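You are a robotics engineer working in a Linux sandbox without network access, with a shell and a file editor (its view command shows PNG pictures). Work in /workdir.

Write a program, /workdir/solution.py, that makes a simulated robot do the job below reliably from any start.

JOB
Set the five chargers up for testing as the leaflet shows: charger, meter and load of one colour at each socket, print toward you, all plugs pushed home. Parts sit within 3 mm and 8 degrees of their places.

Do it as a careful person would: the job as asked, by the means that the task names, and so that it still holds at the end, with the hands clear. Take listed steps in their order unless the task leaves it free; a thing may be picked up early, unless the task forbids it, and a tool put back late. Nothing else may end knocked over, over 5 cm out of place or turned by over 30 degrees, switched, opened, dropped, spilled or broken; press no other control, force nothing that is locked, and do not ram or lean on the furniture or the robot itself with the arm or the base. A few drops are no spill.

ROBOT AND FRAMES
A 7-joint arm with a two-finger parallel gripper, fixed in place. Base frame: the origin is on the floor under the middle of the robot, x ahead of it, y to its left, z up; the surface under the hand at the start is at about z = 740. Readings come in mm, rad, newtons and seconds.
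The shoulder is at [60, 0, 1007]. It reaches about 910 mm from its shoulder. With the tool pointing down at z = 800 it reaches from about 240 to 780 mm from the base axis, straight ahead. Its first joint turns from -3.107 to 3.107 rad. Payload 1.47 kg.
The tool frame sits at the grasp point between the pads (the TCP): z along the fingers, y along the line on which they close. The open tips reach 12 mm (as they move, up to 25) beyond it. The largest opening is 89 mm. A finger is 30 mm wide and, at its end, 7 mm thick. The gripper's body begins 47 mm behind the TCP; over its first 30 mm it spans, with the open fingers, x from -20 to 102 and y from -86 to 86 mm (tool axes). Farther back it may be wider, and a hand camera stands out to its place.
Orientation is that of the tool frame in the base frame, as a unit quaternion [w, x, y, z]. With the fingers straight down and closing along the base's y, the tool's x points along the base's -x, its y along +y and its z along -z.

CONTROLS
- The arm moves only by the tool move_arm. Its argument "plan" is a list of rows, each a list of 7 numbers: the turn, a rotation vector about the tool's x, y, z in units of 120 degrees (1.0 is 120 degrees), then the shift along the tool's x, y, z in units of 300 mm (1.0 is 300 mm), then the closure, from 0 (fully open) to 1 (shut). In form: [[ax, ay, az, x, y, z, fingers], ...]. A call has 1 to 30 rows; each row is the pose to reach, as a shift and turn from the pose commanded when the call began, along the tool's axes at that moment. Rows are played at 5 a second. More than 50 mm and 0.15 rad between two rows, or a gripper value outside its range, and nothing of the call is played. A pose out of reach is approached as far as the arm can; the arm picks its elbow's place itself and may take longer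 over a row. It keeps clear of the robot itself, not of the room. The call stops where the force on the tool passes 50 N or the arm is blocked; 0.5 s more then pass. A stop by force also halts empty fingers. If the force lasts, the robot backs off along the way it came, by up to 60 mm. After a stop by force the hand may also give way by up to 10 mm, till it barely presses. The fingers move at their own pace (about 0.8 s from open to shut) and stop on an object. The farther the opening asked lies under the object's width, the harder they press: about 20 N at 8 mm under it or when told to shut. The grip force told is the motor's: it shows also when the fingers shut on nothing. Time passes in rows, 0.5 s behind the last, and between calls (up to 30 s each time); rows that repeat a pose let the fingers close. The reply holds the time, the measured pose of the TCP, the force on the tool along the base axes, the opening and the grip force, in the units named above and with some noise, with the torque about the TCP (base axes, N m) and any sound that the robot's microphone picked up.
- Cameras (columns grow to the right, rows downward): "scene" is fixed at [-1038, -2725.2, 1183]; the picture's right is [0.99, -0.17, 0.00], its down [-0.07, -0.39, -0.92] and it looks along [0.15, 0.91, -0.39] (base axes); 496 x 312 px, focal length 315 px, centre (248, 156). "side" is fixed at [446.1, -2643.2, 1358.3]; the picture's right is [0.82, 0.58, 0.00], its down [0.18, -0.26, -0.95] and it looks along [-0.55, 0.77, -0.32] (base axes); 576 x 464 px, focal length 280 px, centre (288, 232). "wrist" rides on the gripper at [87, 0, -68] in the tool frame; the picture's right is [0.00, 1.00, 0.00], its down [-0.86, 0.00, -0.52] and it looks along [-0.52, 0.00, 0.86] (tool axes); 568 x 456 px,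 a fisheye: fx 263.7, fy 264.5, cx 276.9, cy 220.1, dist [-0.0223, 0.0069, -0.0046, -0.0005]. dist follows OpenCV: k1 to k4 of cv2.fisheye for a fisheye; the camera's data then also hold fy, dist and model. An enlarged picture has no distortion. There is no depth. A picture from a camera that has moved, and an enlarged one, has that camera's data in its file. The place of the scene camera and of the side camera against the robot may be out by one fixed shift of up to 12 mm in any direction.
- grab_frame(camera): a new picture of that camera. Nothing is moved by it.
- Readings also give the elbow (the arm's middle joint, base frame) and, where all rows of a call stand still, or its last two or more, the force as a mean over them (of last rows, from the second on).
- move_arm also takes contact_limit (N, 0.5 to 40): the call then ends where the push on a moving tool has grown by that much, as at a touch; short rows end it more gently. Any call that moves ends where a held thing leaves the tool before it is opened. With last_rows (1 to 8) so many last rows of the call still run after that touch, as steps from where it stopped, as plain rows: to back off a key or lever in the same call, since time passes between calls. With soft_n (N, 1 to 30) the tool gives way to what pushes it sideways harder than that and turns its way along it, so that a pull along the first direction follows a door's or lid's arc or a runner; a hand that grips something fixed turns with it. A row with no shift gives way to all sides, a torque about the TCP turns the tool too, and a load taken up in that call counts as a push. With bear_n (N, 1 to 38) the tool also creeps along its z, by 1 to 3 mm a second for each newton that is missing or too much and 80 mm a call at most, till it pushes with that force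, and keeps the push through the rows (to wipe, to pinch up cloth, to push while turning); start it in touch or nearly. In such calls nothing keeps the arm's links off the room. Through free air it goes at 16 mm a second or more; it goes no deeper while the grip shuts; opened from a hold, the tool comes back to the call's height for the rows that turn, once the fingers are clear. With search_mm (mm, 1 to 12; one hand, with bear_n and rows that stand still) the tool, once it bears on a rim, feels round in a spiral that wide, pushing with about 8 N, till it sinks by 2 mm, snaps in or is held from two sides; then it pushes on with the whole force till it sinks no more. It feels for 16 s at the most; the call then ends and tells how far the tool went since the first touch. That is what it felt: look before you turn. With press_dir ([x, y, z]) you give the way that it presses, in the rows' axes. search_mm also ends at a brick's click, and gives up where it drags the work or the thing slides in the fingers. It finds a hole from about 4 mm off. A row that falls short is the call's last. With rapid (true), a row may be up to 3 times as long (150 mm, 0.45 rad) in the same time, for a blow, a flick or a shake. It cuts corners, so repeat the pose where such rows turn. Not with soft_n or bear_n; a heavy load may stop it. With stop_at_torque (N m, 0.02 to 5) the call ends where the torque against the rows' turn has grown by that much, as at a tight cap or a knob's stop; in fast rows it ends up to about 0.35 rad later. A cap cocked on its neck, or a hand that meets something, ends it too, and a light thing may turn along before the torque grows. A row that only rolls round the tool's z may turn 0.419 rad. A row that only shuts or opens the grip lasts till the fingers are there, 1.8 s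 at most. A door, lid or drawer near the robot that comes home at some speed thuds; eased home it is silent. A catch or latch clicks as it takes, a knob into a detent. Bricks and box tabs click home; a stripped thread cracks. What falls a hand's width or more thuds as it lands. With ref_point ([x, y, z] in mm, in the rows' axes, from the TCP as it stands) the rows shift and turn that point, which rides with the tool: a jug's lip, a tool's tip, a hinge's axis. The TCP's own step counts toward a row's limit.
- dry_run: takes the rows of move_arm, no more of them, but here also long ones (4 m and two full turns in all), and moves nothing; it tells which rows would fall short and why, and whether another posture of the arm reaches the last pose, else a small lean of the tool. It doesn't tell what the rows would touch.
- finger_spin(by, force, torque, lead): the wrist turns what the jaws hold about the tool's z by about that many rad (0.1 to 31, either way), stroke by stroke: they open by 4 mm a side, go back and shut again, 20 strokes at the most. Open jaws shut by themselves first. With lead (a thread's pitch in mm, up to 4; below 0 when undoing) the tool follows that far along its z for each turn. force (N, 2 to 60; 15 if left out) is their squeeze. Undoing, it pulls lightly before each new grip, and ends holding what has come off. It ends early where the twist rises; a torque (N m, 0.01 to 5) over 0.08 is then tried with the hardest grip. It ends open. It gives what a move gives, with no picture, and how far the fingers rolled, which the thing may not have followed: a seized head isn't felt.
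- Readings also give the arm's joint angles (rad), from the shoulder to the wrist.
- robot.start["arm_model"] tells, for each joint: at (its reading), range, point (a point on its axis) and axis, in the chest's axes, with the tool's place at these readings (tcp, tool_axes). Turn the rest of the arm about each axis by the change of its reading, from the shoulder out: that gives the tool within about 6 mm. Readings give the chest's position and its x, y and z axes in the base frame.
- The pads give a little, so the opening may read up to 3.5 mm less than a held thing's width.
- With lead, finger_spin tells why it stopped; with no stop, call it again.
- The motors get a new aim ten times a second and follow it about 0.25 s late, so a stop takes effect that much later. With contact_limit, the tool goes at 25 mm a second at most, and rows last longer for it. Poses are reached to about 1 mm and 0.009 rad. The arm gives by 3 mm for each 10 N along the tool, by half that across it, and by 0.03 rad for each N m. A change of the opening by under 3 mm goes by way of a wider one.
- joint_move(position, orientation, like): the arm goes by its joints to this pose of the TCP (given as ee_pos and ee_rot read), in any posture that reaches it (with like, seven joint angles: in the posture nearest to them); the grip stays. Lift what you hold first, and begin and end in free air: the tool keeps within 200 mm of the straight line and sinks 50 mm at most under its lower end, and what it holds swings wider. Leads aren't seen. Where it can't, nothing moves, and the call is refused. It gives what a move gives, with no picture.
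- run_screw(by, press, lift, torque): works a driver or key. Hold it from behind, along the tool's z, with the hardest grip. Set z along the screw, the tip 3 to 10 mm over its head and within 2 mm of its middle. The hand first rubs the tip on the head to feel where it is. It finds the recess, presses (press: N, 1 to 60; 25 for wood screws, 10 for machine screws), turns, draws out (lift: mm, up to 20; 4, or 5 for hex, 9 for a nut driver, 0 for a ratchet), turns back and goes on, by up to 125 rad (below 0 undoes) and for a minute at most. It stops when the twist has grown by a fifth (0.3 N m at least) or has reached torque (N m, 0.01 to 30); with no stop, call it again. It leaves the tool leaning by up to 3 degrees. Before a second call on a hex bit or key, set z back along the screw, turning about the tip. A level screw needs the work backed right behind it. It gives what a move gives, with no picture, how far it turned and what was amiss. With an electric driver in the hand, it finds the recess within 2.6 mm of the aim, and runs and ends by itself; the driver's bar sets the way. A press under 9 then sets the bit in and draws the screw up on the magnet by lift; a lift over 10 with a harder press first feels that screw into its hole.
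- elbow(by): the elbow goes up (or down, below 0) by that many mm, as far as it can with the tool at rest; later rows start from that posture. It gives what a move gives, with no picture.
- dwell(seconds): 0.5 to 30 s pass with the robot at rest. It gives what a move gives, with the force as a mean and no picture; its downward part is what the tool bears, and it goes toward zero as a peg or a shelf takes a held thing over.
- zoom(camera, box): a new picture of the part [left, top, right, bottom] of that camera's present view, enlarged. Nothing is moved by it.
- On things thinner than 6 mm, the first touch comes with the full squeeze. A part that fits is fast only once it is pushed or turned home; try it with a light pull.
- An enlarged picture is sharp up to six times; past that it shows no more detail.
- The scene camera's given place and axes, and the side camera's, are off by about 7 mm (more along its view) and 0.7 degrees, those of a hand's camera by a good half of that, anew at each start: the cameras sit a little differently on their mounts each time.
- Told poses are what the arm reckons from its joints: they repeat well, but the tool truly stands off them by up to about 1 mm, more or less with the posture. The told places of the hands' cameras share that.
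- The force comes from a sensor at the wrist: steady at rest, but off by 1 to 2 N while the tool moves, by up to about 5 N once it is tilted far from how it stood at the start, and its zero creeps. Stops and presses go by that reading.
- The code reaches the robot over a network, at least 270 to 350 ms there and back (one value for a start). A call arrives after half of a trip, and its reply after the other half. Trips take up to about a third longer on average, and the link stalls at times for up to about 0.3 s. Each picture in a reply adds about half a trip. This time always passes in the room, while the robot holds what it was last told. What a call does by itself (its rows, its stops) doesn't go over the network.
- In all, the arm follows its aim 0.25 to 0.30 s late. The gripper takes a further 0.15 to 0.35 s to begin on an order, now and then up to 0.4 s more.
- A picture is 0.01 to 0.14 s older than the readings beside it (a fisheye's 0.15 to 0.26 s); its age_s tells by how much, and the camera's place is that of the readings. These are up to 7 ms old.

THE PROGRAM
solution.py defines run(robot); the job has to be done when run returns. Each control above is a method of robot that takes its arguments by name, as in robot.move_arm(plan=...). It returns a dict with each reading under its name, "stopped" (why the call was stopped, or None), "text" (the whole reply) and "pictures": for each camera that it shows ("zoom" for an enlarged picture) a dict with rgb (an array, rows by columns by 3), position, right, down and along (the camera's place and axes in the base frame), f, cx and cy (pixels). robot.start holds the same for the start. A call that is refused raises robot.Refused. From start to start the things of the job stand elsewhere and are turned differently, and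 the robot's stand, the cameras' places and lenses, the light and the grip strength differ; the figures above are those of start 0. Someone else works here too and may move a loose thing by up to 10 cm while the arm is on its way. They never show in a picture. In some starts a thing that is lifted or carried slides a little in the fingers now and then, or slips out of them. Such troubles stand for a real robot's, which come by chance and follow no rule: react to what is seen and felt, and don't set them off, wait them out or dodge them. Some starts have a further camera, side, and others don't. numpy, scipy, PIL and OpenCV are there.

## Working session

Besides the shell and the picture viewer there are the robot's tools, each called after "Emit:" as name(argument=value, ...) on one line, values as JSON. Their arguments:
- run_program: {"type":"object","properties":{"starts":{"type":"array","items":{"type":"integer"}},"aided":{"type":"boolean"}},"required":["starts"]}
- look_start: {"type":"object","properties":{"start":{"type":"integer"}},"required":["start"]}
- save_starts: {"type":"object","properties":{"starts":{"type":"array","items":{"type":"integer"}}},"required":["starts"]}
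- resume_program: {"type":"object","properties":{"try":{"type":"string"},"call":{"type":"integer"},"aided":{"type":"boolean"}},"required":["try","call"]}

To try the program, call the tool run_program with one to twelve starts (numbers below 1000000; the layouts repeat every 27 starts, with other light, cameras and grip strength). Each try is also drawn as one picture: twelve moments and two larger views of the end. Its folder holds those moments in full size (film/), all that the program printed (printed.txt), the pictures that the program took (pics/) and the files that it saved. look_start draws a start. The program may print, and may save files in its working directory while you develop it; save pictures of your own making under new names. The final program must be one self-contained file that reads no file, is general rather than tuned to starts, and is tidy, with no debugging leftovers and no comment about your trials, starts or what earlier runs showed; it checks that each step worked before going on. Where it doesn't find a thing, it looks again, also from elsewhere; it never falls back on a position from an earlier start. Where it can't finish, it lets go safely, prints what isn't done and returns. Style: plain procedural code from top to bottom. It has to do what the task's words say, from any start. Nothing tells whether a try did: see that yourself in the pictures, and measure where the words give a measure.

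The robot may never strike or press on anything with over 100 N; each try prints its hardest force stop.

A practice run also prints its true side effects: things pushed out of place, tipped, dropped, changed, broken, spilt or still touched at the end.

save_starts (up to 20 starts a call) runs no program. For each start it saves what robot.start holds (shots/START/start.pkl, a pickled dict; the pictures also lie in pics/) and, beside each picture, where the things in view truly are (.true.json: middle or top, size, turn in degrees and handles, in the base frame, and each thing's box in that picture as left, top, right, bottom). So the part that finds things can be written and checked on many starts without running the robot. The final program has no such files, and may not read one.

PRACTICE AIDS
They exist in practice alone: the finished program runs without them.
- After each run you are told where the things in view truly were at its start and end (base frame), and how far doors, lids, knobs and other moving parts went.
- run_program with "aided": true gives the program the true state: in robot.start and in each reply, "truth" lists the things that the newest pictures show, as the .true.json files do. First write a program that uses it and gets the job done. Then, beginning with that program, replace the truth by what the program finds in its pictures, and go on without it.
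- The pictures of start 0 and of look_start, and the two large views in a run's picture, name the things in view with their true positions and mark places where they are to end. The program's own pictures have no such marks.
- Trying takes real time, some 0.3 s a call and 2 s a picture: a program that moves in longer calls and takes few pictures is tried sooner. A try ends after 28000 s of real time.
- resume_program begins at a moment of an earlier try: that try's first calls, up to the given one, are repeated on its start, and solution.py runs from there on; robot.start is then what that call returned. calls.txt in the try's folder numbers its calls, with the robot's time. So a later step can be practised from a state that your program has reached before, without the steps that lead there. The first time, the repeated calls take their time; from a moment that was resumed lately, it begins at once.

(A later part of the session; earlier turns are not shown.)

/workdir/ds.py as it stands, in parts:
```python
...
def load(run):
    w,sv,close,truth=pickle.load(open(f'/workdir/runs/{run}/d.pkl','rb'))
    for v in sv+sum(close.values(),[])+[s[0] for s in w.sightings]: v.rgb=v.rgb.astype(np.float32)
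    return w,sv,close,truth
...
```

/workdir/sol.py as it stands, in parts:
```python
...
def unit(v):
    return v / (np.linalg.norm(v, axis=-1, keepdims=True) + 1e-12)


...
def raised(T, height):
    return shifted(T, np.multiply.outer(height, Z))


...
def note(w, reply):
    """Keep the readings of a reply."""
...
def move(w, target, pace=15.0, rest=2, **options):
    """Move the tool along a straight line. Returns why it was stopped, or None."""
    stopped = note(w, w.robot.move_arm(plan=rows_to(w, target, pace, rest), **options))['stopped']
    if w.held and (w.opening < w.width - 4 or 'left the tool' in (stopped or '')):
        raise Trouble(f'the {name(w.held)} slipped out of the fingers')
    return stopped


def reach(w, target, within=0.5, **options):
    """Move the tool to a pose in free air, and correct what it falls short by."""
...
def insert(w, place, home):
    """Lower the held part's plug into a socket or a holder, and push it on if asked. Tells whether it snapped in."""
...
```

```bash
cd /workdir && cat src/z_main.py dev.py solution.py tr.py ds.py mont.py; ls runs | tail -30
```

```text
# ---------------------------------------------------------------- the job

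def new_world(robot):
    start = robot.start
    w = SimpleNamespace(robot=robot, arm={key: np.array(value) for key, value in start['arm_model'].items()},
                        chest=np.array(start['chest position']), mount=MOUNT, table=740.0, fixture=None,
                        closure=0.0, held=None, grip=None, width=None, retreat=None, plan=None, stalls=0, inspections=0,
                        leaflet=leaflet_shape(pose([105, 0, 0]), 380), dice=np.random.default_rng(0))
    w.parts = {(kind, colour): SimpleNamespace(kind=kind, colour=colour, pose=None, last_seen=None, done=False,
                                               moves=0, failures=0) for kind in KINDS for colour in COLOURS}
    w.shoulder = w.chest + w.arm['point'][0]
    note(w, start)
    w.wide = view_of(w, start['pictures']['wrist'])
    return w


def search_all_over(w):
    for middles, sides in ((WHOLE_BOARD, (-40, 100, -100)), (WHOLE_BOARD + SURROUNDS, (-110, 0, 110))):
        if missing_parts(w):
            set_opening(w, FULL_OPENING)
            take_stock(w, survey(w, middles, sides))


def find_lost(w):
    """Look for the parts that have got lost: round where they were last, then all over."""
    lost = [part for part in missing_parts(w) if part.last_seen is not None]
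    for part in lost:
        point, part.last_seen = part.last_seen, None
        if part.pose is None:
            set_opening(w, FULL_OPENING)
            take_stock(w, survey(w, [apply(inverse(w.fixture), point)[:2]], (-100, 0, 100)))
        if part.pose is None:
            examine(w, point)
    if any(part.pose is None for part in lost):
        search_all_over(w)


def get_bearings(w):
    """Find the strip, the leaflet and the parts."""
    sightings = find_strip(w)
    views = survey(w, WHOLE_BOARD)
    w.grey = board_grey(w, views)
    w.sockets, w.leaflet = socket_colours(w, sightings), find_leaflet(w, views)
    take_stock(w, views)
    search_all_over(w)


def step(w):
    """Do the next thing that the job needs. Tells whether there is more to do."""
    if w.held:
        support = [part for part in stack_of(w, w.held.colour) if part.done][-1:]
        if w.setbacks > 3:
            set_down(w)
        else:
            w.plan = carry(w, w.plan)
            if w.setbacks and support and w.plan.sort == 'goal':
                second_look(w, support[0])
            put(w, w.plan)
        return True
    w.plan, w.setbacks = None, 0
    find_lost(w)
    due = [part for part in w.parts.values() if is_due(w, part)]
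    if not due:
        w.inspections += 1
        inspect(w, 1.5 if w.inspections == 1 else 2.8)
        return w.inspections < 4 and not all(part.done for part in w.parts.values())
    due = [part for part in due if part.pose is not None and part.failures < 10]
    seated = [part for part in due if is_seated(w, part)]
    if seated:
        w.plan = SimpleNamespace(part=seated[0])
        press_home(w, seated[0].colour)
        return True
    w.plan = plan = next_move(w, due)
    if w.plan:
        log(round(w.reply['t']), name(plan.part), '->', plan.sort, 'cost %.1f' % plan.cost, plan.family.width, plan.family.opening,
            [round(np.degrees(np.arccos(np.clip(-(T @ plan.grasp)[2, 2], -1, 1)))) for T in (plan.part.pose, plan.place)])
        take(w, w.plan)
        return True
    w.stalls += 1
    log('stalled', [name(part) for part in due])
    for part in due:
        lose(w, part)
    if not due:
        search_all_over(w)
    return w.stalls < 4


def recover(w):
    """After a step that failed, note it and get the hand into free air."""
    w.setbacks += 1
    if w.plan:
        w.plan.part.failures += 1
    if w.held and w.opening < w.width - 4:
        lose(w, w.held)
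        w.held = None
    target, w.retreat = raised(w.tool, 30) if w.retreat is None else w.retreat, None
    note(w, w.robot.move_arm(plan=rows_to(w, target, 15.0, 2)))


def attempt(w, action):
    """Run an action; where it fails, tell why, recover and return None."""
    try:
        return action(w) or False
    except Trouble as trouble:
        print(f'Setback: {trouble}.')
        recover(w)
        return None


def run(robot):
    w = new_world(robot)
    w.setbacks = 0
    if any(attempt(w, get_bearings) is not None for _ in range(3)):
        for _ in range(150):
            if attempt(w, step) is False:
                break
    if w.held:
        attempt(w, set_down)
    attempt(w, lambda w: travel(w, higher(w, w.joints, 2)))
    undone = [name(part) for part in w.parts.values() if not part.done]
    print(f"Not done: {', '.join(undone)}." if undone else 'All five stacks are set up.')
"""Development harness: traces calls, and (aided) true movements."""
import sys; sys.path.insert(0,'/workdir')
import time,pickle,re,resource,traceback
import numpy as np
class Proxy:
    def __init__(s,robot,log,watch):
        s.r,s.log,s.start,s.Refused=robot,log,robot.start,robot.Refused
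        s.aided='truth' in robot.start; s.true={}; s.n=0; s.watch=watch
        s.tr=open('trace.txt','w'); s.seen(robot.start,quiet=True)
    def seen(s,reply,quiet=False):
        for t in reply.get('truth') or []:
            if not isinstance(t,dict) or 'centre' not in t: continue
            old=s.true.get(t['name']); new=(*t['centre'],t['yaw'],t['tilt'])
            if old and not quiet and (np.abs(np.subtract(old[:3],new[:3])).max()>0.9 or abs((old[3]-new[3]+180)%360-180)>1.5 or abs(old[4]-new[4])>1.5):
                print('      TRUE',t['name'],old,'->',new,file=s.tr,flush=True)
                s.true[t['name']]=new
            if not old: s.true[t['name']]=new
    def __getattr__(s,name):
        f=getattr(s.r,name)
        def call(**kw):
            args={k:v for k,v in kw.items() if k not in('plan','position','orientation','like','press_dir')}
            if 'plan' in kw: args['rows']=len(kw['plan']); args['to']=[round(v*300,1) for v in kw['plan'][-1][3:6]]+[round(kw['plan'][-1][6],2)]
            if 'like' in kw: args['like']=np.round(kw['like'],2).tolist()
            try: r=f(**kw)
            except s.Refused as e:
                print('   REFUSED',name,args,e,file=s.tr,flush=True); raise
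            s.n+=1
            heard=re.search(r'heard.*',r['text'])
            print(s.n,r.get('t'),name,args,r.get('ee_pos'),r.get('ee_rot'),r.get('joint angles') if name=='joint_move' else '',r.get('force'),r.get('width'),(r.get('stopped') or '')[:70],heard.group(0) if heard else '',file=s.tr,flush=True)
            s.seen(r)
            if s.aided and s.watch(name):
                s.n+=1; s.seen(s.r.grab_frame(camera='scene'))
            return r
        return call
def harness(robot,main=None,watch=lambda w,name:False):
    import sol
    t0=time.time(); keep={}; old=sol.new_world
    lines=open('log.txt','w')
    def log(*a):
        print(*a,file=lines,flush=True); print('#',*a,file=proxy.tr,flush=True)
    def nw(r):
        keep['w']=old(r); return keep['w']
    proxy=Proxy(robot,log,lambda name:watch(keep.get('w'),name))
    sol.new_world,sol.log=nw,log
    sol.print=lambda *a:(log('PRINT',*a),print(*a))
    try: (main or sol.run)(proxy)
    except Exception: log(traceback.format_exc()); raise
    finally:
        print('real',round(time.time()-t0),'cpu',round(time.process_time()),'MB',resource.getrusage(resource.RUSAGE_SELF).ru_maxrss//1024)
        if 'w' in keep:
            w=keep['w']; w.robot=None; w.reply={k:v for k,v in w.reply.items() if k!='pictures'}
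            try: pickle.dump(w,open('w.pkl','wb'))
            except Exception as e: print(e)
import sys; sys.path.insert(0,'/workdir')
import dev
def run(robot):
    dev.harness(robot,watch=lambda w,name:name=='zoom' and any(p.moves for p in w.parts.values()))
import sys,re
def short(l):
    l=l.rstrip().replace("stopped in row","STOP").replace(": the force on the tool changed by as much as was asked","").replace("move_arm","mv").replace("joint_move","JM").replace("'","").replace(', ',',').replace('.0,',',').replace('.0]',']').replace('.0)',')')
    return re.sub(r'; the comm\w*.*|; the c?o?m?m?$','',l)[:int(sys.argv[4]) if len(sys.argv)>4 else 230]
L=open(f'/workdir/runs/{sys.argv[1]}/trace.txt').read().splitlines()
L=[l for l in L if 'grab_frame' not in l and ' zoom ' not in l and ' dwell ' not in l]
a,b=int(sys.argv[2]),int(sys.argv[3]); on=False
for l in L:
    m=re.match(r'(\d+) ',l)
    if m: on=a<=int(m.group(1))<=b
    if on: print(short(l))
import sys; sys.path.insert(0,'/workdir')
import pickle, numpy as np, glob
from sol import *
import sol
def load(run):
    w,sv,close,truth=pickle.load(open(f'/workdir/runs/{run}/d.pkl','rb'))
    for v in sv+sum(close.values(),[])+[s[0] for s in w.sightings]: v.rgb=v.rgb.astype(np.float32)
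    return w,sv,close,truth
NAMES={'wall charger':'charger','usb meter':'meter','test load':'load'}
def kind_of(n):
    for k,v in NAMES.items():
        if n.endswith(k): return v,n.split()[0]
def grey_of(w,views):
    pts=apply(w.fixture,np.array([[x,y,8] for x in np.arange(-200,100,10) for y in np.arange(-380,380,10)]))
    out=[]
    for v in views:
        px=project(v,pts); ok=(np.abs(px-v.centre)<170).all(1)&~hidden(v.camera[:3,3],pts,joined(hand_in(v),placed(w.fixture,joined(STRIP,BLOCKS))))
        out.append(np.median(sample(v.rgb,px[ok]),0))
    return np.array(out)
def draw(view,model,T,im=None,col=(0,255,0),room=None):
    if im is None: im=view.rgb.astype(np.uint8)[...,::-1].copy()
    pts,ac,off,st=find_edges(view,model,T,hand_in(view) if room is None else joined(hand_in(view),room),0.8)
    for p,s,o in zip(project(view,pts),st,off):
        cv2.circle(im,(int(p[0]*16),int(p[1]*16)),24,col if s>0.3 and abs(o)<0.4 else (255,0,255),-1,cv2.LINE_AA,4)
    return im
def err(kind,T,t):
    m=KINDS[kind]; c=corners(placed(T,m.solid)); 
    mid=apply(T,[0,0,(m.height-m.plug)/2])
    return np.round(mid-t['centre'],1), round(np.degrees(np.arccos(T[2,2])),1), t['tilt'], round(np.degrees(np.arctan2(T[1,0],T[0,0])),1), t['yaw']
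import cv2,numpy as np,sys
def mont(files,out,cols=3,size=568,flip=False):
    ims=[]
    for f in files:
        im=cv2.imread(f) if isinstance(f,str) else f
        if flip: im=im[::-1,::-1]
        s=size/max(im.shape[:2]); im=cv2.resize(im,None,fx=s,fy=s,interpolation=cv2.INTER_AREA if s<1 else cv2.INTER_CUBIC)
        c=np.zeros((size,size,3),np.uint8); c[:im.shape[0],:im.shape[1]]=im[:size,:size]
        if isinstance(f,str): cv2.putText(c,f.split('/')[-1][:-4],(4,18),0,.55,(0,255,255),1)
        ims.append(c)
    while len(ims)%cols: ims.append(ims[0]*0)
    cv2.imwrite(out,np.vstack([np.hstack(ims[i:i+cols]) for i in range(0,len(ims),cols)]))
if __name__=='__main__':
    mont(sys.argv[4:],sys.argv[1],int(sys.argv[2]),int(sys.argv[3]))
002_start1
004_start0
005_start0
007_start0
008_start0
009_start0
010_start5
011_start5
012_start0
012_start22
012_start6
012_start8
013_start0
013_start6
014_start0
014_start5
015_start0
016_start0
016_start12
016_start21
016_start6
```

```bash
cd /workdir && cat runs/016_start21/log.txt | head -60; ls runs/016_start21 runs/016_start21/pics | head -40; cat runs/016_start0/log.txt | head -150
```

```text
calibration 0.2 10 [ 2.6 -3.5 -5.9] 741.042449910299
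leaflet 0.56 [149.  27.   0.] -0.03
found blue charger 0.75 3 ([-108.0, 314.0, 29.0], 'z', [-0.29, -0.96, -0.01], 'print', [-0.62, 0.2, -0.76])
found blue meter 0.9 3 ([-150.0, -128.0, 46.0], 'z', [-0.01, -0.0, 1.0], 'print', [-1.0, 0.0, -0.01])
found yellow meter 0.86 3 ([-150.0, -63.0, 46.0], 'z', [-0.0, -0.01, 1.0], 'print', [-1.0, 0.01, -0.0])
found red charger 0.73 3 ([-39.0, 227.0, 20.0], 'z', [-0.75, 0.67, -0.0], 'print', [-0.0, -0.0, 1.0])
found green charger 0.87 3 ([-197.0, 182.0, 19.0], 'z', [0.76, 0.64, -0.0], 'print', [-0.0, 0.0, -1.0])
found green meter 0.78 3 ([-150.0, 67.0, 46.0], 'z', [-0.0, -0.01, 1.0], 'print', [-1.0, -0.02, -0.0])
found red meter 0.87 3 ([-150.0, -193.0, 46.0], 'z', [-0.0, 0.0, 1.0], 'print', [-1.0, 0.01, -0.0])
found yellow charger 0.89 3 ([-180.0, 446.0, 11.0], 'z', [-0.05, 1.0, 0.0], 'print', [-0.01, -0.0, 1.0])
found red load 0.88 3 ([15.0, -364.0, 41.0], 'z', [-0.01, -0.0, 1.0], 'print', [-1.0, -0.0, -0.01])
found blue load 0.86 3 ([-180.0, -379.0, 37.0], 'z', [-0.01, -0.0, 1.0], 'print', [0.47, -0.88, 0.0])
nothing at [ -53. -457.   19.] (np.float64(0.18686857572656082), 'green', 'load')
found yellow load 0.69 3 ([-92.0, -259.0, 23.0], 'z', [0.84, 0.55, -0.04], 'print', [-0.55, 0.84, -0.01])
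nothing at [ -53. -437.   48.] (np.float64(0.17241924205956385), 'green', 'load')
found white charger 0.84 3 ([15.0, 237.0, 52.0], 'z', [0.0, -0.01, 1.0], 'print', [-1.0, -0.0, 0.0])
found white meter 0.88 3 ([-150.0, 2.0, 47.0], 'z', [-0.0, 0.0, 1.0], 'print', [-1.0, 0.0, -0.0])
nothing at [ -29. -233.   12.] (np.float64(0.11591638152045114), 'white', 'load')
nothing at [ -38. -193.   22.] None
nothing at [ -48. -456.   14.] (np.float64(0.1950597484045469), 'green', 'load')
found white load 0.85 3 ([-204.0, -262.0, 36.0], 'z', [-0.0, -0.0, 1.0], 'print', [0.74, -0.67, 0.0])
found green load 0.81 3 ([-53.0, -460.0, 37.0], 'z', [-0.0, -0.0, 1.0], 'print', [0.74, -0.67, -0.0])
528 white charger -> goal cost 0.0 36.0 50.0 [0, 0]
  second look 0.97 110 0.2 0.4 ink 0.8
  gripped 36.0 28 [-0.3 -0.4  0.5]
  in hand 0.96 [ 0.01  0.12 -0.44] [ 1.3  0.  -0. ] ink 1.0
  lowered [-0.2  0.3  8.7] [ 1.   1.6 -4.9] True
  pushed False [-0.5  0.4  5. ] [-5.2 -5.7 11.1]
  in hand 0.9 [-0.12  0.11 -0.  ] [ 0.3 -0.  -0. ] ink 1.0
  touched [0.2 0.  5. ] [-0.1  0.   0.4]
  pressed white True [1.3 1.6 0.2] [-7.5 -9.7 32.7]
583 green charger -> holder cost 3.0 36.0 50.0 [40, 50]
  second look 0.92 108 0.4 0.4 ink 1.0
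PRINT Setback: a move was stopped: stopped in row 3: the force on the tool changed by as much as was asked; the commanded pose now lies on the row's line, as far along as the tool got.
found green charger 0.86 3 ([-196.0, 182.0, 20.0], 'z', [0.77, 0.64, 0.0], 'print', [0.01, -0.0, -1.0])
632 green charger -> holder cost 3.2 36.0 50.0 [50, 40]
  second look 0.81 108 0.6 0.4 ink 1.0
PRINT Setback: a move was stopped: stopped in row 3: the force on the tool changed by as much as was asked; the commanded pose now lies on the row's line, as far along as the tool got.
found green charger 0.86 3 ([-196.0, 181.0, 20.0], 'z', [0.77, 0.64, -0.0], 'print', [0.0, -0.0, -1.0])
685 green charger -> holder cost 3.2 36.0 50.0 [50, 40]
  second look 0.81 108 0.6 0.4 ink 1.0
PRINT Setback: a move was stopped: stopped in row 3: the force on the tool changed by as much as was asked; the commanded pose now lies on the row's line, as far along as the tool got.
found green charger 0.86 3 ([-197.0, 182.0, 20.0], 'z', [0.77, 0.64, 0.0], 'print', [0.01, -0.0, -1.0])
738 green charger -> holder cost 3.3 36.0 50.0 [30, 60]
  second look 0.89 100 0.1 0.3 ink 0.6
PRINT Setback: a move was stopped: stopped in row 4: the force on the tool changed by as much as was asked; the commanded pose now lies on the row's line, as far along as the tool got.
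found green charger 0.9 3 ([-197.0, 182.0, 19.0], 'z', [0.76, 0.64, 0.0], 'print', [0.0, 0.0, -1.0])
789 yellow charger -> flat cost 2.0 36.0 50.0 [1, 0]
  second look 0.98 122 0.1 0.4 ink 1.0
  gripped 36.0 28 [ 0.3  0.  -0.1]
  in hand 0.96 [-0.22  0.08  0.  ] [-0.2 -0.   0. ] ink 1.0
PRINT Setback: a move was stopped: stopped in row 4: the force on the tool passed its limit at 54 N (the readings are from after the stop); the commanded pose is now the measured one.
  in hand 0.68 [-0.12  0.79 -0.08] [ 3. -0.  0.] ink 1.0
  in hand 0.68 [-0.15 -1.29 -0.03] [-1.4 -0.   0. ] ink 1.0
PRINT Setback: a move was stopped: stopped in row 3: the force on the tool passed its limit at 55 N (the readings are from after the stop); the commanded pose is now the measured one.
  in hand 0.69 [-0.14 -1.19 -0.03] [-1.2 -0.   0. ] ink 1.0
PRINT Setback: a move was stopped: stopped in row 3: the force on the tool passed its limit at 57 N (the readings are from after the stop); the commanded pose is now the measured one.
  in hand 0.7 [-0.15 -1.    0.03] [-1. -0.  0.] ink 1.0
PRINT Setback: a move was stopped: stopped in row 4: the force on the tool passed its limit at 50 N (the readings are from after the stop); the commanded pose is now the measured one.
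found yellow charger 0.81 3 ([-90.0, 30.0, 20.0], 'z', [-1.0, -0.04, -0.0], 'print', [-0.0, -0.01, 1.0])
runs/016_start21:
calls.txt
film
film.png
log.txt
pics
printed.txt
solution.py
trace.txt
w.pkl

runs/016_start21/pics:
000_scene.json
000_scene.png
000_side.json
000_side.png
000_wrist.json
000_wrist.png
003_wrist.json
003_wrist.png
007_zoom.json
007_zoom.png
012_zoom.json
012_zoom.png
016_zoom.json
016_zoom.png
019_zoom.json
019_zoom.png
023_zoom.json
023_zoom.png
027_zoom.json
027_zoom.png
031_zoom.json
031_zoom.png
034_zoom.json
034_zoom.png
038_zoom.json
038_zoom.png
042_zoom.json
042_zoom.png
calibration 0.13 10 [-0.3  5.   4. ] 740.2640142809283
Traceback (most recent call last):
  File "/workdir/dev.py", line 46, in harness
    try: (main or sol.run)(proxy)
         ~~~~~~~~~~~~~~~~~^^^^^^^
  File "/workdir/sol.py", line 1643, in run
    if any(attempt(w, get_bearings) is not None for _ in range(3)):
       ~~~^^^^^^^^^^^^^^^^^^^^^^^^^^^^^^^^^^^^^^^^^^^^^^^^^^^^^^^^
  File "/workdir/sol.py", line 1643, in <genexpr>
    if any(attempt(w, get_bearings) is not None for _ in range(3)):
           ~~~~~~~^^^^^^^^^^^^^^^^^
  File "/workdir/sol.py", line 1633, in attempt
    return action(w) or False
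           ~~~~~~^^^
  File "/workdir/sol.py", line 1571, in get_bearings
    views = survey(w, WHOLE_BOARD)
  File "/workdir/sol.py", line 926, in survey
    if any(visit(w, point, 310, bearing(w, point) + side * share, slant)
       ~~~^^^^^^^^^^^^^^^^^^^^^^^^^^^^^^^^^^^^^^^^^^^^^^^^^^^^^^^^^^^^^^
  File "/workdir/sol.py", line 926, in <genexpr>
    if any(visit(w, point, 310, bearing(w, point) + side * share, slant)
           ~~~~~^^^^^^^^^^^^^^^^^^^^^^^^^^^^^^^^^^^^^^^^^^^^^^^^^^^^^^^^
  File "/workdir/sol.py", line 559, in visit
    if not any(travel(w, q) for _, _, q in sorted(options)[:2]):
           ~~~^^^^^^^^^^^^^^^^^^^^^^^^^^^^^^^^^^^^^^^^^^^^^^^^^
  File "/workdir/sol.py", line 559, in <genexpr>
    if not any(travel(w, q) for _, _, q in sorted(options)[:2]):
               ~~~~~~^^^^^^
  File "/workdir/sol.py", line 483, in travel
    if all(swing(w, stop) for stop in stops[1:]):
       ~~~^^^^^^^^^^^^^^^^^^^^^^^^^^^^^^^^^^^^^^
  File "/workdir/sol.py", line 483, in <genexpr>
    if all(swing(w, stop) for stop in stops[1:]):
           ~~~~~^^^^^^^^^
  File "/workdir/sol.py", line 453, in swing
    reply = note(w, w.robot.joint_move(position=tool[:3, 3].tolist(), like=q.tolist(),
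                    ~~~~~~~~~~~~~~~~~~^^^^^^^^^^^^^^^^^^^^^^^^^^^^^^^^^^^^^^^^^^^^^^^^
  File "/workdir/dev.py", line 30, in call
    s.seen(r)
    ~~~~~~^^^
  File "/workdir/dev.py", line 13, in seen
    old=s.true.get(t['name']); new=(*t['centre'],t['yaw'],t['tilt'])
                                                 ~^^^^^^^
KeyError: 'yaw'
```

View /workdir/start0/pics/000_wrist.png

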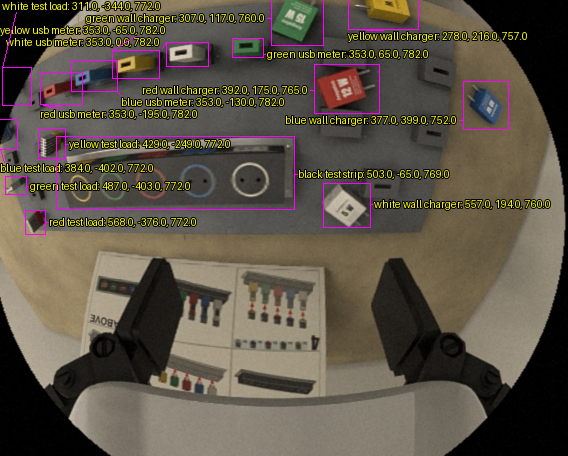

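```bash
cd /workdir && grep -n "touched\|pressed" runs/016_start21/trace.txt | head; n=$(grep -n "touched" runs/016_start21/trace.txt | head -1 | cut -d: -f1); sed -n "$((n-22)),$((n+6))p" runs/016_start21/trace.txt | cut -c1-260; grep -n "bear_n" runs/016_start21/calls.txt | head -3 | cut -c1-200; grep -c . runs/016_start6/calls.txt; grep "touched\|pressed\|pushed" runs/016_start6/log.txt runs/016_start12/log.txt | head -50
```

```text
388:#   touched [0.2 0.  5. ] [-0.1  0.   0.4]
393:#   pressed white True [1.3 1.6 0.2] [-7.5 -9.7 32.7]
332 None zoom {'camera': 'wrist', 'box': [178, 209, 362, 393]} None None  None None  
#   in hand 0.96 [ 0.01  0.12 -0.44] [ 1.3  0.  -0. ] ink 1.0
334 555.8 move_arm {'rows': 4, 'to': [0.6, 0.7, 15.2, 1.0]} [454.0, 471.3, 846.7] [0.004, 0.923, 0.385, -0.009]  [-0.1, -0.1, -0.5] 36.0  
      TRUE white wall charger (452.0, 471.0, 841.0, -45.0, 1) -> (453.0, 471.0, 826.0, -45.0, 1)
      TRUE blue usb meter (467.0, 246.0, 783.0, -46.0, 59) -> (467.0, 246.0, 782.0, -46.0, 59)
335 558.0 move_arm {'contact_limit': 7.0, 'rows': 8, 'to': [0.3, -0.0, 17.7, 1.0]} [454.2, 471.5, 833.2] [0.004, 0.923, 0.384, -0.009]  [1.0, 1.6, -4.9] 36.0 stopped in row 7: the force on the tool changed by as much as was aske 
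      TRUE white wall charger (453.0, 471.0, 826.0, -45.0, 1) -> (453.0, 471.0, 812.0, -45.0, 1)
#   lowered [-0.2  0.3  8.7] [ 1.   1.6 -4.9] True
336 560.6 move_arm {'bear_n': 12.0, 'rows': 9, 'to': [0.0, 0.0, 0.0, 1.0]} [454.1, 471.8, 829.5] [0.004, 0.923, 0.384, -0.01]  [-5.2, -5.7, 11.1] 36.0  
      TRUE white wall charger (453.0, 471.0, 812.0, -45.0, 1) -> (453.0, 471.0, 809.0, -45.0, 1)
#   pushed False [-0.5  0.4  5. ] [-5.2 -5.7 11.1]
337 None zoom {'camera': 'wrist', 'box': [178, 209, 362, 393]} None None  None None  
#   in hand 0.9 [-0.12  0.11 -0.  ] [ 0.3 -0.  -0. ] ink 1.0
339 563.1 move_arm {'rows': 3, 'to': [-0.1, -0.0, -3.0, 1.0]} [454.2, 471.9, 829.5] [0.004, 0.923, 0.384, -0.01]  [-3.3, -3.6, 6.5] 36.0  
      TRUE black test strip (543.0, 380.0, 769.0, -45.0, 0) -> (543.0, 381.0, 769.0, -45.0, 0)
340 565.5 move_arm {'rows': 4, 'to': [0.0, 0.0, 0.0, 0.44]} [454.1, 471.7, 829.5] [0.004, 0.923, 0.384, -0.009]  [-0.2, 0.1, 0.1] 50.0  
341 567.6 move_arm {'rows': 6, 'to': [0.0, -0.0, -60.0, 0.44]} [455.3, 472.6, 884.4] [0.004, 0.923, 0.384, -0.009]  [0.1, -0.1, 0.0] 50.0  
342 569.0 move_arm {'rows': 3, 'to': [-0.4, -0.2, -5.1, 0.44]} [455.2, 472.5, 889.1] [0.004, 0.923, 0.384, -0.009]  [-0.5, 0.0, 0.1] 50.0  
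343 571.6 move_arm {'rows': 4, 'to': [0.0, 0.0, 0.0, 1.0]} [455.2, 472.5, 889.1] [0.004, 0.923, 0.384, -0.009]  [-0.1, 0.3, 0.2] 0.0  
344 572.7 joint_move {'like': [0.85, 0.53, 0.03, 1.46, -0.01, 1.16, 0.1]} [454.0, 470.9, 921.0] [-0.001, 0.923, 0.384, -0.003] [0.833, 0.532, 0.054, 1.447, -0.026, 1.168, 0.101] [-0.4, -0.1, 0.1] 0.0  
345 574.5 move_arm {'rows': 5, 'to': [-0.3, 0.1, 37.3, 1.0]} [453.3, 470.6, 884.4] [0.001, 0.923, 0.384, 0.002]  [0.2, 0.2, 0.0] 0.0  
346 576.9 move_arm {'contact_limit': 4.0, 'rows': 11, 'to': [0.2, 0.1, 26.7, 1.0]} [453.7, 470.7, 866.7] [0.001, 0.923, 0.384, 0.002]  [-0.1, 0.0, 0.4] 0.0 stopped in row 8: the force on the tool changed by as much as was aske 
#   touched [0.2 0.  5. ] [-0.1  0.   0.4]
347 579.5 move_arm {'bear_n': 32.0, 'rows': 9, 'to': [0.0, 0.0, 0.0, 1.0]} [454.8, 472.2, 861.9] [0.001, 0.923, 0.384, 0.003]  [-7.5, -9.7, 32.7] 0.0  heard: snap
      TRUE white wall charger (453.0, 471.0, 809.0, -45.0, 1) -> (453.0, 472.0, 804.0, -45.0, 2)
      TRUE white test load (540.0, 95.0, 772.0, 93.0, 0) -> (540.0, 96.0, 772.0, 93.0, 0)
      TRUE yellow test load (615.0, 172.0, 763.0, 78.0, 92) -> (616.0, 172.0, 763.0, 78.0, 92)
#   pressed white True [1.3 1.6 0.2] [-7.5 -9.7 32.7]
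348 581.8 move_arm {'rows': 7, 'to': [0.3, 0.2, -60.0, 1.0]} [454.1, 470.3, 899.4] [0.001, 0.923, 0.384, 0.001]  [0.1, 0.2, 0.3] 0.0  
1434
runs/016_start6/log.txt:  pushed False [-0.7  0.8  4.5] [-1.5 -4.9 11.2]
runs/016_start6/log.txt:  touched [0.5 0.1 4.6] [ 0.3 -0.1  0. ]
runs/016_start6/log.txt:  pressed white True [ 1.   1.8 -0. ] [ -4.4 -11.4  31.5]
runs/016_start6/log.txt:  pushed False [ 0.8  3.9 -0.5] [-3.5 -3.9 11.8]
runs/016_start6/log.txt:  touched [ 0.1  0.4 -0.5] [ 1.8  0.4 -0.4]
runs/016_start6/log.txt:  pressed green False [ 1.   1.4 -0.4] [ -9.1 -10.8  32.1]
runs/016_start6/log.txt:  pushed False [ -0.5   3.3 -19.4] [5.4 5.1 2.6]
runs/016_start6/log.txt:  pushed False [  0.    2.2 -23.2] [ 2.5  0.6 10.1]
runs/016_start12/log.txt:  pushed False [0.3 1.  4.7] [-5.4  1.8 11.3]
runs/016_start12/log.txt:  touched [ 0.2 -0.3  4.5] [-0.4  0.5  1.1]
runs/016_start12/log.txt:  pressed red True [ 1.9 -0.5 -0.2] [-11.1   5.   31.9]
runs/016_start12/log.txt:  pushed False [0.3 1.8 4.6] [-3.7  4.3 12.2]
runs/016_start12/log.txt:  touched [ 0.3 -0.7  4.5] [-0.2  0.5  1. ]
runs/016_start12/log.txt:  pressed green True [ 2.5 -2.1 -0.2] [-10.6   4.3  32.7]
runs/016_start12/log.txt:  pushed False [0.3 1.  5. ] [-4.2  0.1 11.7]
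runs/016_start12/log.txt:  touched [-0.9  0.   4.4] [-0.4  0.7  1.6]
runs/016_start12/log.txt:  pressed blue True [ 1.5 -0.3 -0.3] [-11.5   2.7  31.7]
runs/016_start12/log.txt:  pushed False [-0.  1.  5.] [-4.7 -0.2 11.5]
runs/016_start12/log.txt:  touched [ 0.1 -0.1  4.7] [0.  0.  1.4]
runs/016_start12/log.txt:  pressed white True [ 2.5 -0.1 -0.4] [-10.8   0.3  31.4]
runs/016_start12/log.txt:  pushed False [0.5 3.3 5. ] [-2.8  2.5 11.5]
runs/016_start12/log.txt:  touched [ 0.5 -0.3  4.4] [0.3 0.2 0.5]
runs/016_start12/log.txt:  pressed yellow False [ 3.6 -2.4  0.5] [-8.3  4.5 32.3]
runs/016_start12/log.txt:  pushed True [ 0.8  1.9 -0.4] [-2.3 -1.1 11.4]
runs/016_start12/log.txt:  pushed True [ 0.5  1.9 -0.4] [-1.8  0.4 11.8]
runs/016_start12/log.txt:  pushed True [ 0.4  2.  -0.3] [-1.9  1.8 11.6]
runs/016_start12/log.txt:  pushed True [ 0.7  2.4 -0.8] [-1.3  0.8 11.7]
runs/016_start12/log.txt:  pushed True [-0.2  2.4  0.3] [-1.1 -0.5 11.8]
runs/016_start12/log.txt:  pressed blue False [ 0.4 -0.1 -3.5] [-0.1  1.   0.9]
runs/016_start12/log.txt:  touched [1.1 0.4 0.9] [-0.2  0.9  0.6]
runs/016_start12/log.txt:  pressed blue False [4.2 1.2 0.3] [-11.3   5.1  33. ]
```

```bash
cd /workdir && sed -n 344,349p runs/016_start21/calls.txt | cut -c1-200
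cat > solution.py <<'EOF'
import sys; sys.path.insert(0,'/workdir')
import numpy as np, pickle
from sol import *
def run(robot):
    w=pickle.load(open('/workdir/runs/016_start21/w.pkl','rb'))
    w.robot=robot; w.held=None; w.closure=1.0
    note(w,robot.dwell(seconds=0.5))
    top=w.tool.copy()
    def show(tag):
        print(tag,(w.tool[:3,3]-top[:3,3]).round(1),w.force.round(1),np.round(w.reply['moment'],2),round(w.reply['t'],1),'snap' in w.reply['text'],w.reply['stopped'])
    inward=unit((w.shoulder-top[:3,3])*[1,1,0])
    for tag,ratio,extra in (('soft2',0,dict(soft_n=2.0)),('r.3',0.3,{}),('r.45',0.45,{}),('r.6',0.6,{}),('soft1+r.3',0.3,dict(soft_n=1.0)),('plain',0,{})):
        try:
            move(w,w.tool,rest=8,bear_n=32.0,press_dir=(w.tool[:3,:3].T@unit(-Z+ratio*inward)).tolist(),**extra); show(tag)
        except robot.Refused as e: print(tag,e)
        move(w,raised(w.tool,20),pace=4.0); show('  up')
        reach(w,raised(top,3),0.4)
        move(w,raised(top,-9),pace=3.0,contact_limit=4.0); show('  touch')
EOF
```

```text
344 572.7 s joint_move
345 574.5 s move_arm
346 576.9 s move_arm
347 579.5 s move_arm
348 581.8 s move_arm
349 583.4 s move_arm
```

Emit:
resume_program(try="016_start21", call=346)

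```text
start 21: the program ran to its end; ended at 644 s after 36 calls; force stops 0; side effects: test charger white is still touched; picture: runs/017_start21/film.png
truly, at the start (base frame, mm): white wall charger middle [342.0, 603.0, 782.0], turned -45.0 degrees; blue wall charger middle [196.0, 578.0, 769.0], turned 28.0 degrees; red wall charger middle [319.0, 558.0, 760.0], turned 93.0 degrees; green wall charger middle [230.0, 405.0, 760.0], turned 175.0 degrees; yellow wall charger middle [63.0, 606.0, 752.0], turned 48.0 degrees; white usb meter middle [391.0, 320.0, 782.0], turned -45.0 degrees; blue usb meter middle [483.0, 228.0, 782.0], turned -45.0 degrees; red usb meter middle [529.0, 182.0, 782.0], turned -45.0 degrees; green usb meter middle [345.0, 366.0, 782.0], turned -45.0 degrees; yellow usb meter middle [437.0, 274.0, 782.0], turned -45.0 degrees; red test load middle [766.0, 179.0, 776.0], turned -45.0 degrees; green test load middle [786.0, 64.0, 772.0], turned 93.0 degrees; yellow test load middle [615.0, 172.0, 763.0], turned 78.0 degrees; grey test board middle [504.0, 342.0, 754.0], turned -45.0 degrees; black test strip middle [543.0, 380.0, 769.0], turned -45.0 degrees
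truly, at the end (base frame, mm): white wall charger middle [453.0, 471.0, 804.0], turned -45.0 degrees; blue wall charger middle [196.0, 578.0, 769.0], turned 29.0 degrees; red wall charger middle [319.0, 558.0, 760.0], turned 93.0 degrees; green wall charger middle [230.0, 405.0, 760.0], turned 175.0 degrees; yellow wall charger middle [63.0, 606.0, 752.0], turned 48.0 degrees; white usb meter middle [391.0, 320.0, 782.0], turned -45.0 degrees; blue usb meter middle [467.0, 245.0, 782.0], turned -46.0 degrees; red usb meter middle [529.0, 182.0, 782.0], turned -45.0 degrees; green usb meter middle [345.0, 366.0, 782.0], turned -45.0 degrees; yellow usb meter middle [436.0, 275.0, 783.0], turned -46.0 degrees; white test load middle [540.0, 95.0, 772.0], turned 93.0 degrees; blue test load middle [639.0, 31.0, 772.0], turned 73.0 degrees; red test load middle [766.0, 179.0, 776.0], turned -45.0 degrees; yellow test load middle [615.0, 172.0, 763.0], turned 78.0 degrees; black test strip middle [543.0, 380.0, 769.0], turned -45.0 degrees; grey test board middle [504.0, 342.0, 754.0], turned -45.0 degrees
soft2 [-0.1 -0.3 -5.6] [-1.1 -1.2 29.4] [-0.07  0.04  0.  ] 580.9 True None
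  up [-2.5 -3.4 -5.2] [2.1 2.2 5.3] [ 0.08 -0.04 -0.01] 583.3 False None
  touch [ 0.2  0.  -5.4] [-0.3 -0.4  0.8] [ 0.01  0.   -0.01] 589.5 False stopped in row 6: the force on the tool changed by as much as was asked; the commanded pose now lies on the row's line, as far along as the tool got
r.3 [-0.3 -0.5 -5.5] [-2.5 -2.9 34.3] [-0.27  0.24  0.  ] 592.2 False None
  up [-1.9 -2.3 -5.4] [2.7 2.7 7.9] [ 0.18 -0.06 -0.01] 594.4 False None
  touch [ 0.   0.8 -5.1] [-0.3 -0.2  0.5] [-0.02 -0.02  0.  ] 600.7 False stopped in row 6: the force on the tool changed by as much as was asked; the commanded pose now lies on the row's line, as far along as the tool got
r.45 [-1.2 -0.9 -5.4] [ 2.3  2.2 33. ] [-0.13  0.18 -0.01] 603.4 False None
  up [-5.1 -5.1 -5.5] [1.9 2.3 9.3] [ 0.15 -0.03  0.  ] 605.8 False None
  touch [ 0.1  0.1 -5.2] [ 0.1 -0.1  0.2] [ 0.02  0.02 -0.01] 611.9 False stopped in row 5: the force on the tool changed by as much as was asked; the commanded pose now lies on the row's line, as far along as the tool got
r.6 [-3.  -3.1 -5.3] [ 5.4  6.3 31.3] [0.06 0.05 0.  ] 614.5 False None
  up [-8.3 -9.1 -5.3] [1.7 2.4 9.6] [ 0.2 -0.1  0. ] 616.8 False None
  touch [ 0.3  0.8 -5.2] [-0.1 -0.7  0.1] [ 0.12 -0.02 -0.01] 623.0 False stopped in row 5: the force on the tool changed by as much as was asked; the commanded pose now lies on the row's line, as far along as the tool got
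soft1+r.3 [-1.2 -1.2 -5.3] [ 5.3  4.6 30.6] [0.07 0.01 0.  ] 625.6 False None
  up [-5.9 -6.3 -5.4] [3.3 2.9 7.6] [ 0.18 -0.1   0.  ] 627.8 False None
  touch [-0.2 -0.1 -5.3] [ 0.  -0.8  0.4] [0.09 0.03 0.  ] 634.1 False stopped in row 6: the force on the tool changed by as much as was asked; the commanded pose now lies on the row's line, as far along as the tool got
plain [ 0.7  1.  -5.3] [-10.  -11.7  32.5] [-0.5   0.46 -0.02] 636.7 False None
  up [ 0.3  0.5 -5.3] [-0.6 -1.2  3.5] [-0.02  0.1  -0.02] 639.2 False None
  touch [-0.2 -0.7 -5.2] [-0.1 -0.6  0.6] [0.05 0.04 0.  ] 644.0 False stopped in row 6: the force on the tool changed by as much as was asked; the commanded pose now lies on the row's line, as far along as the tool got
```

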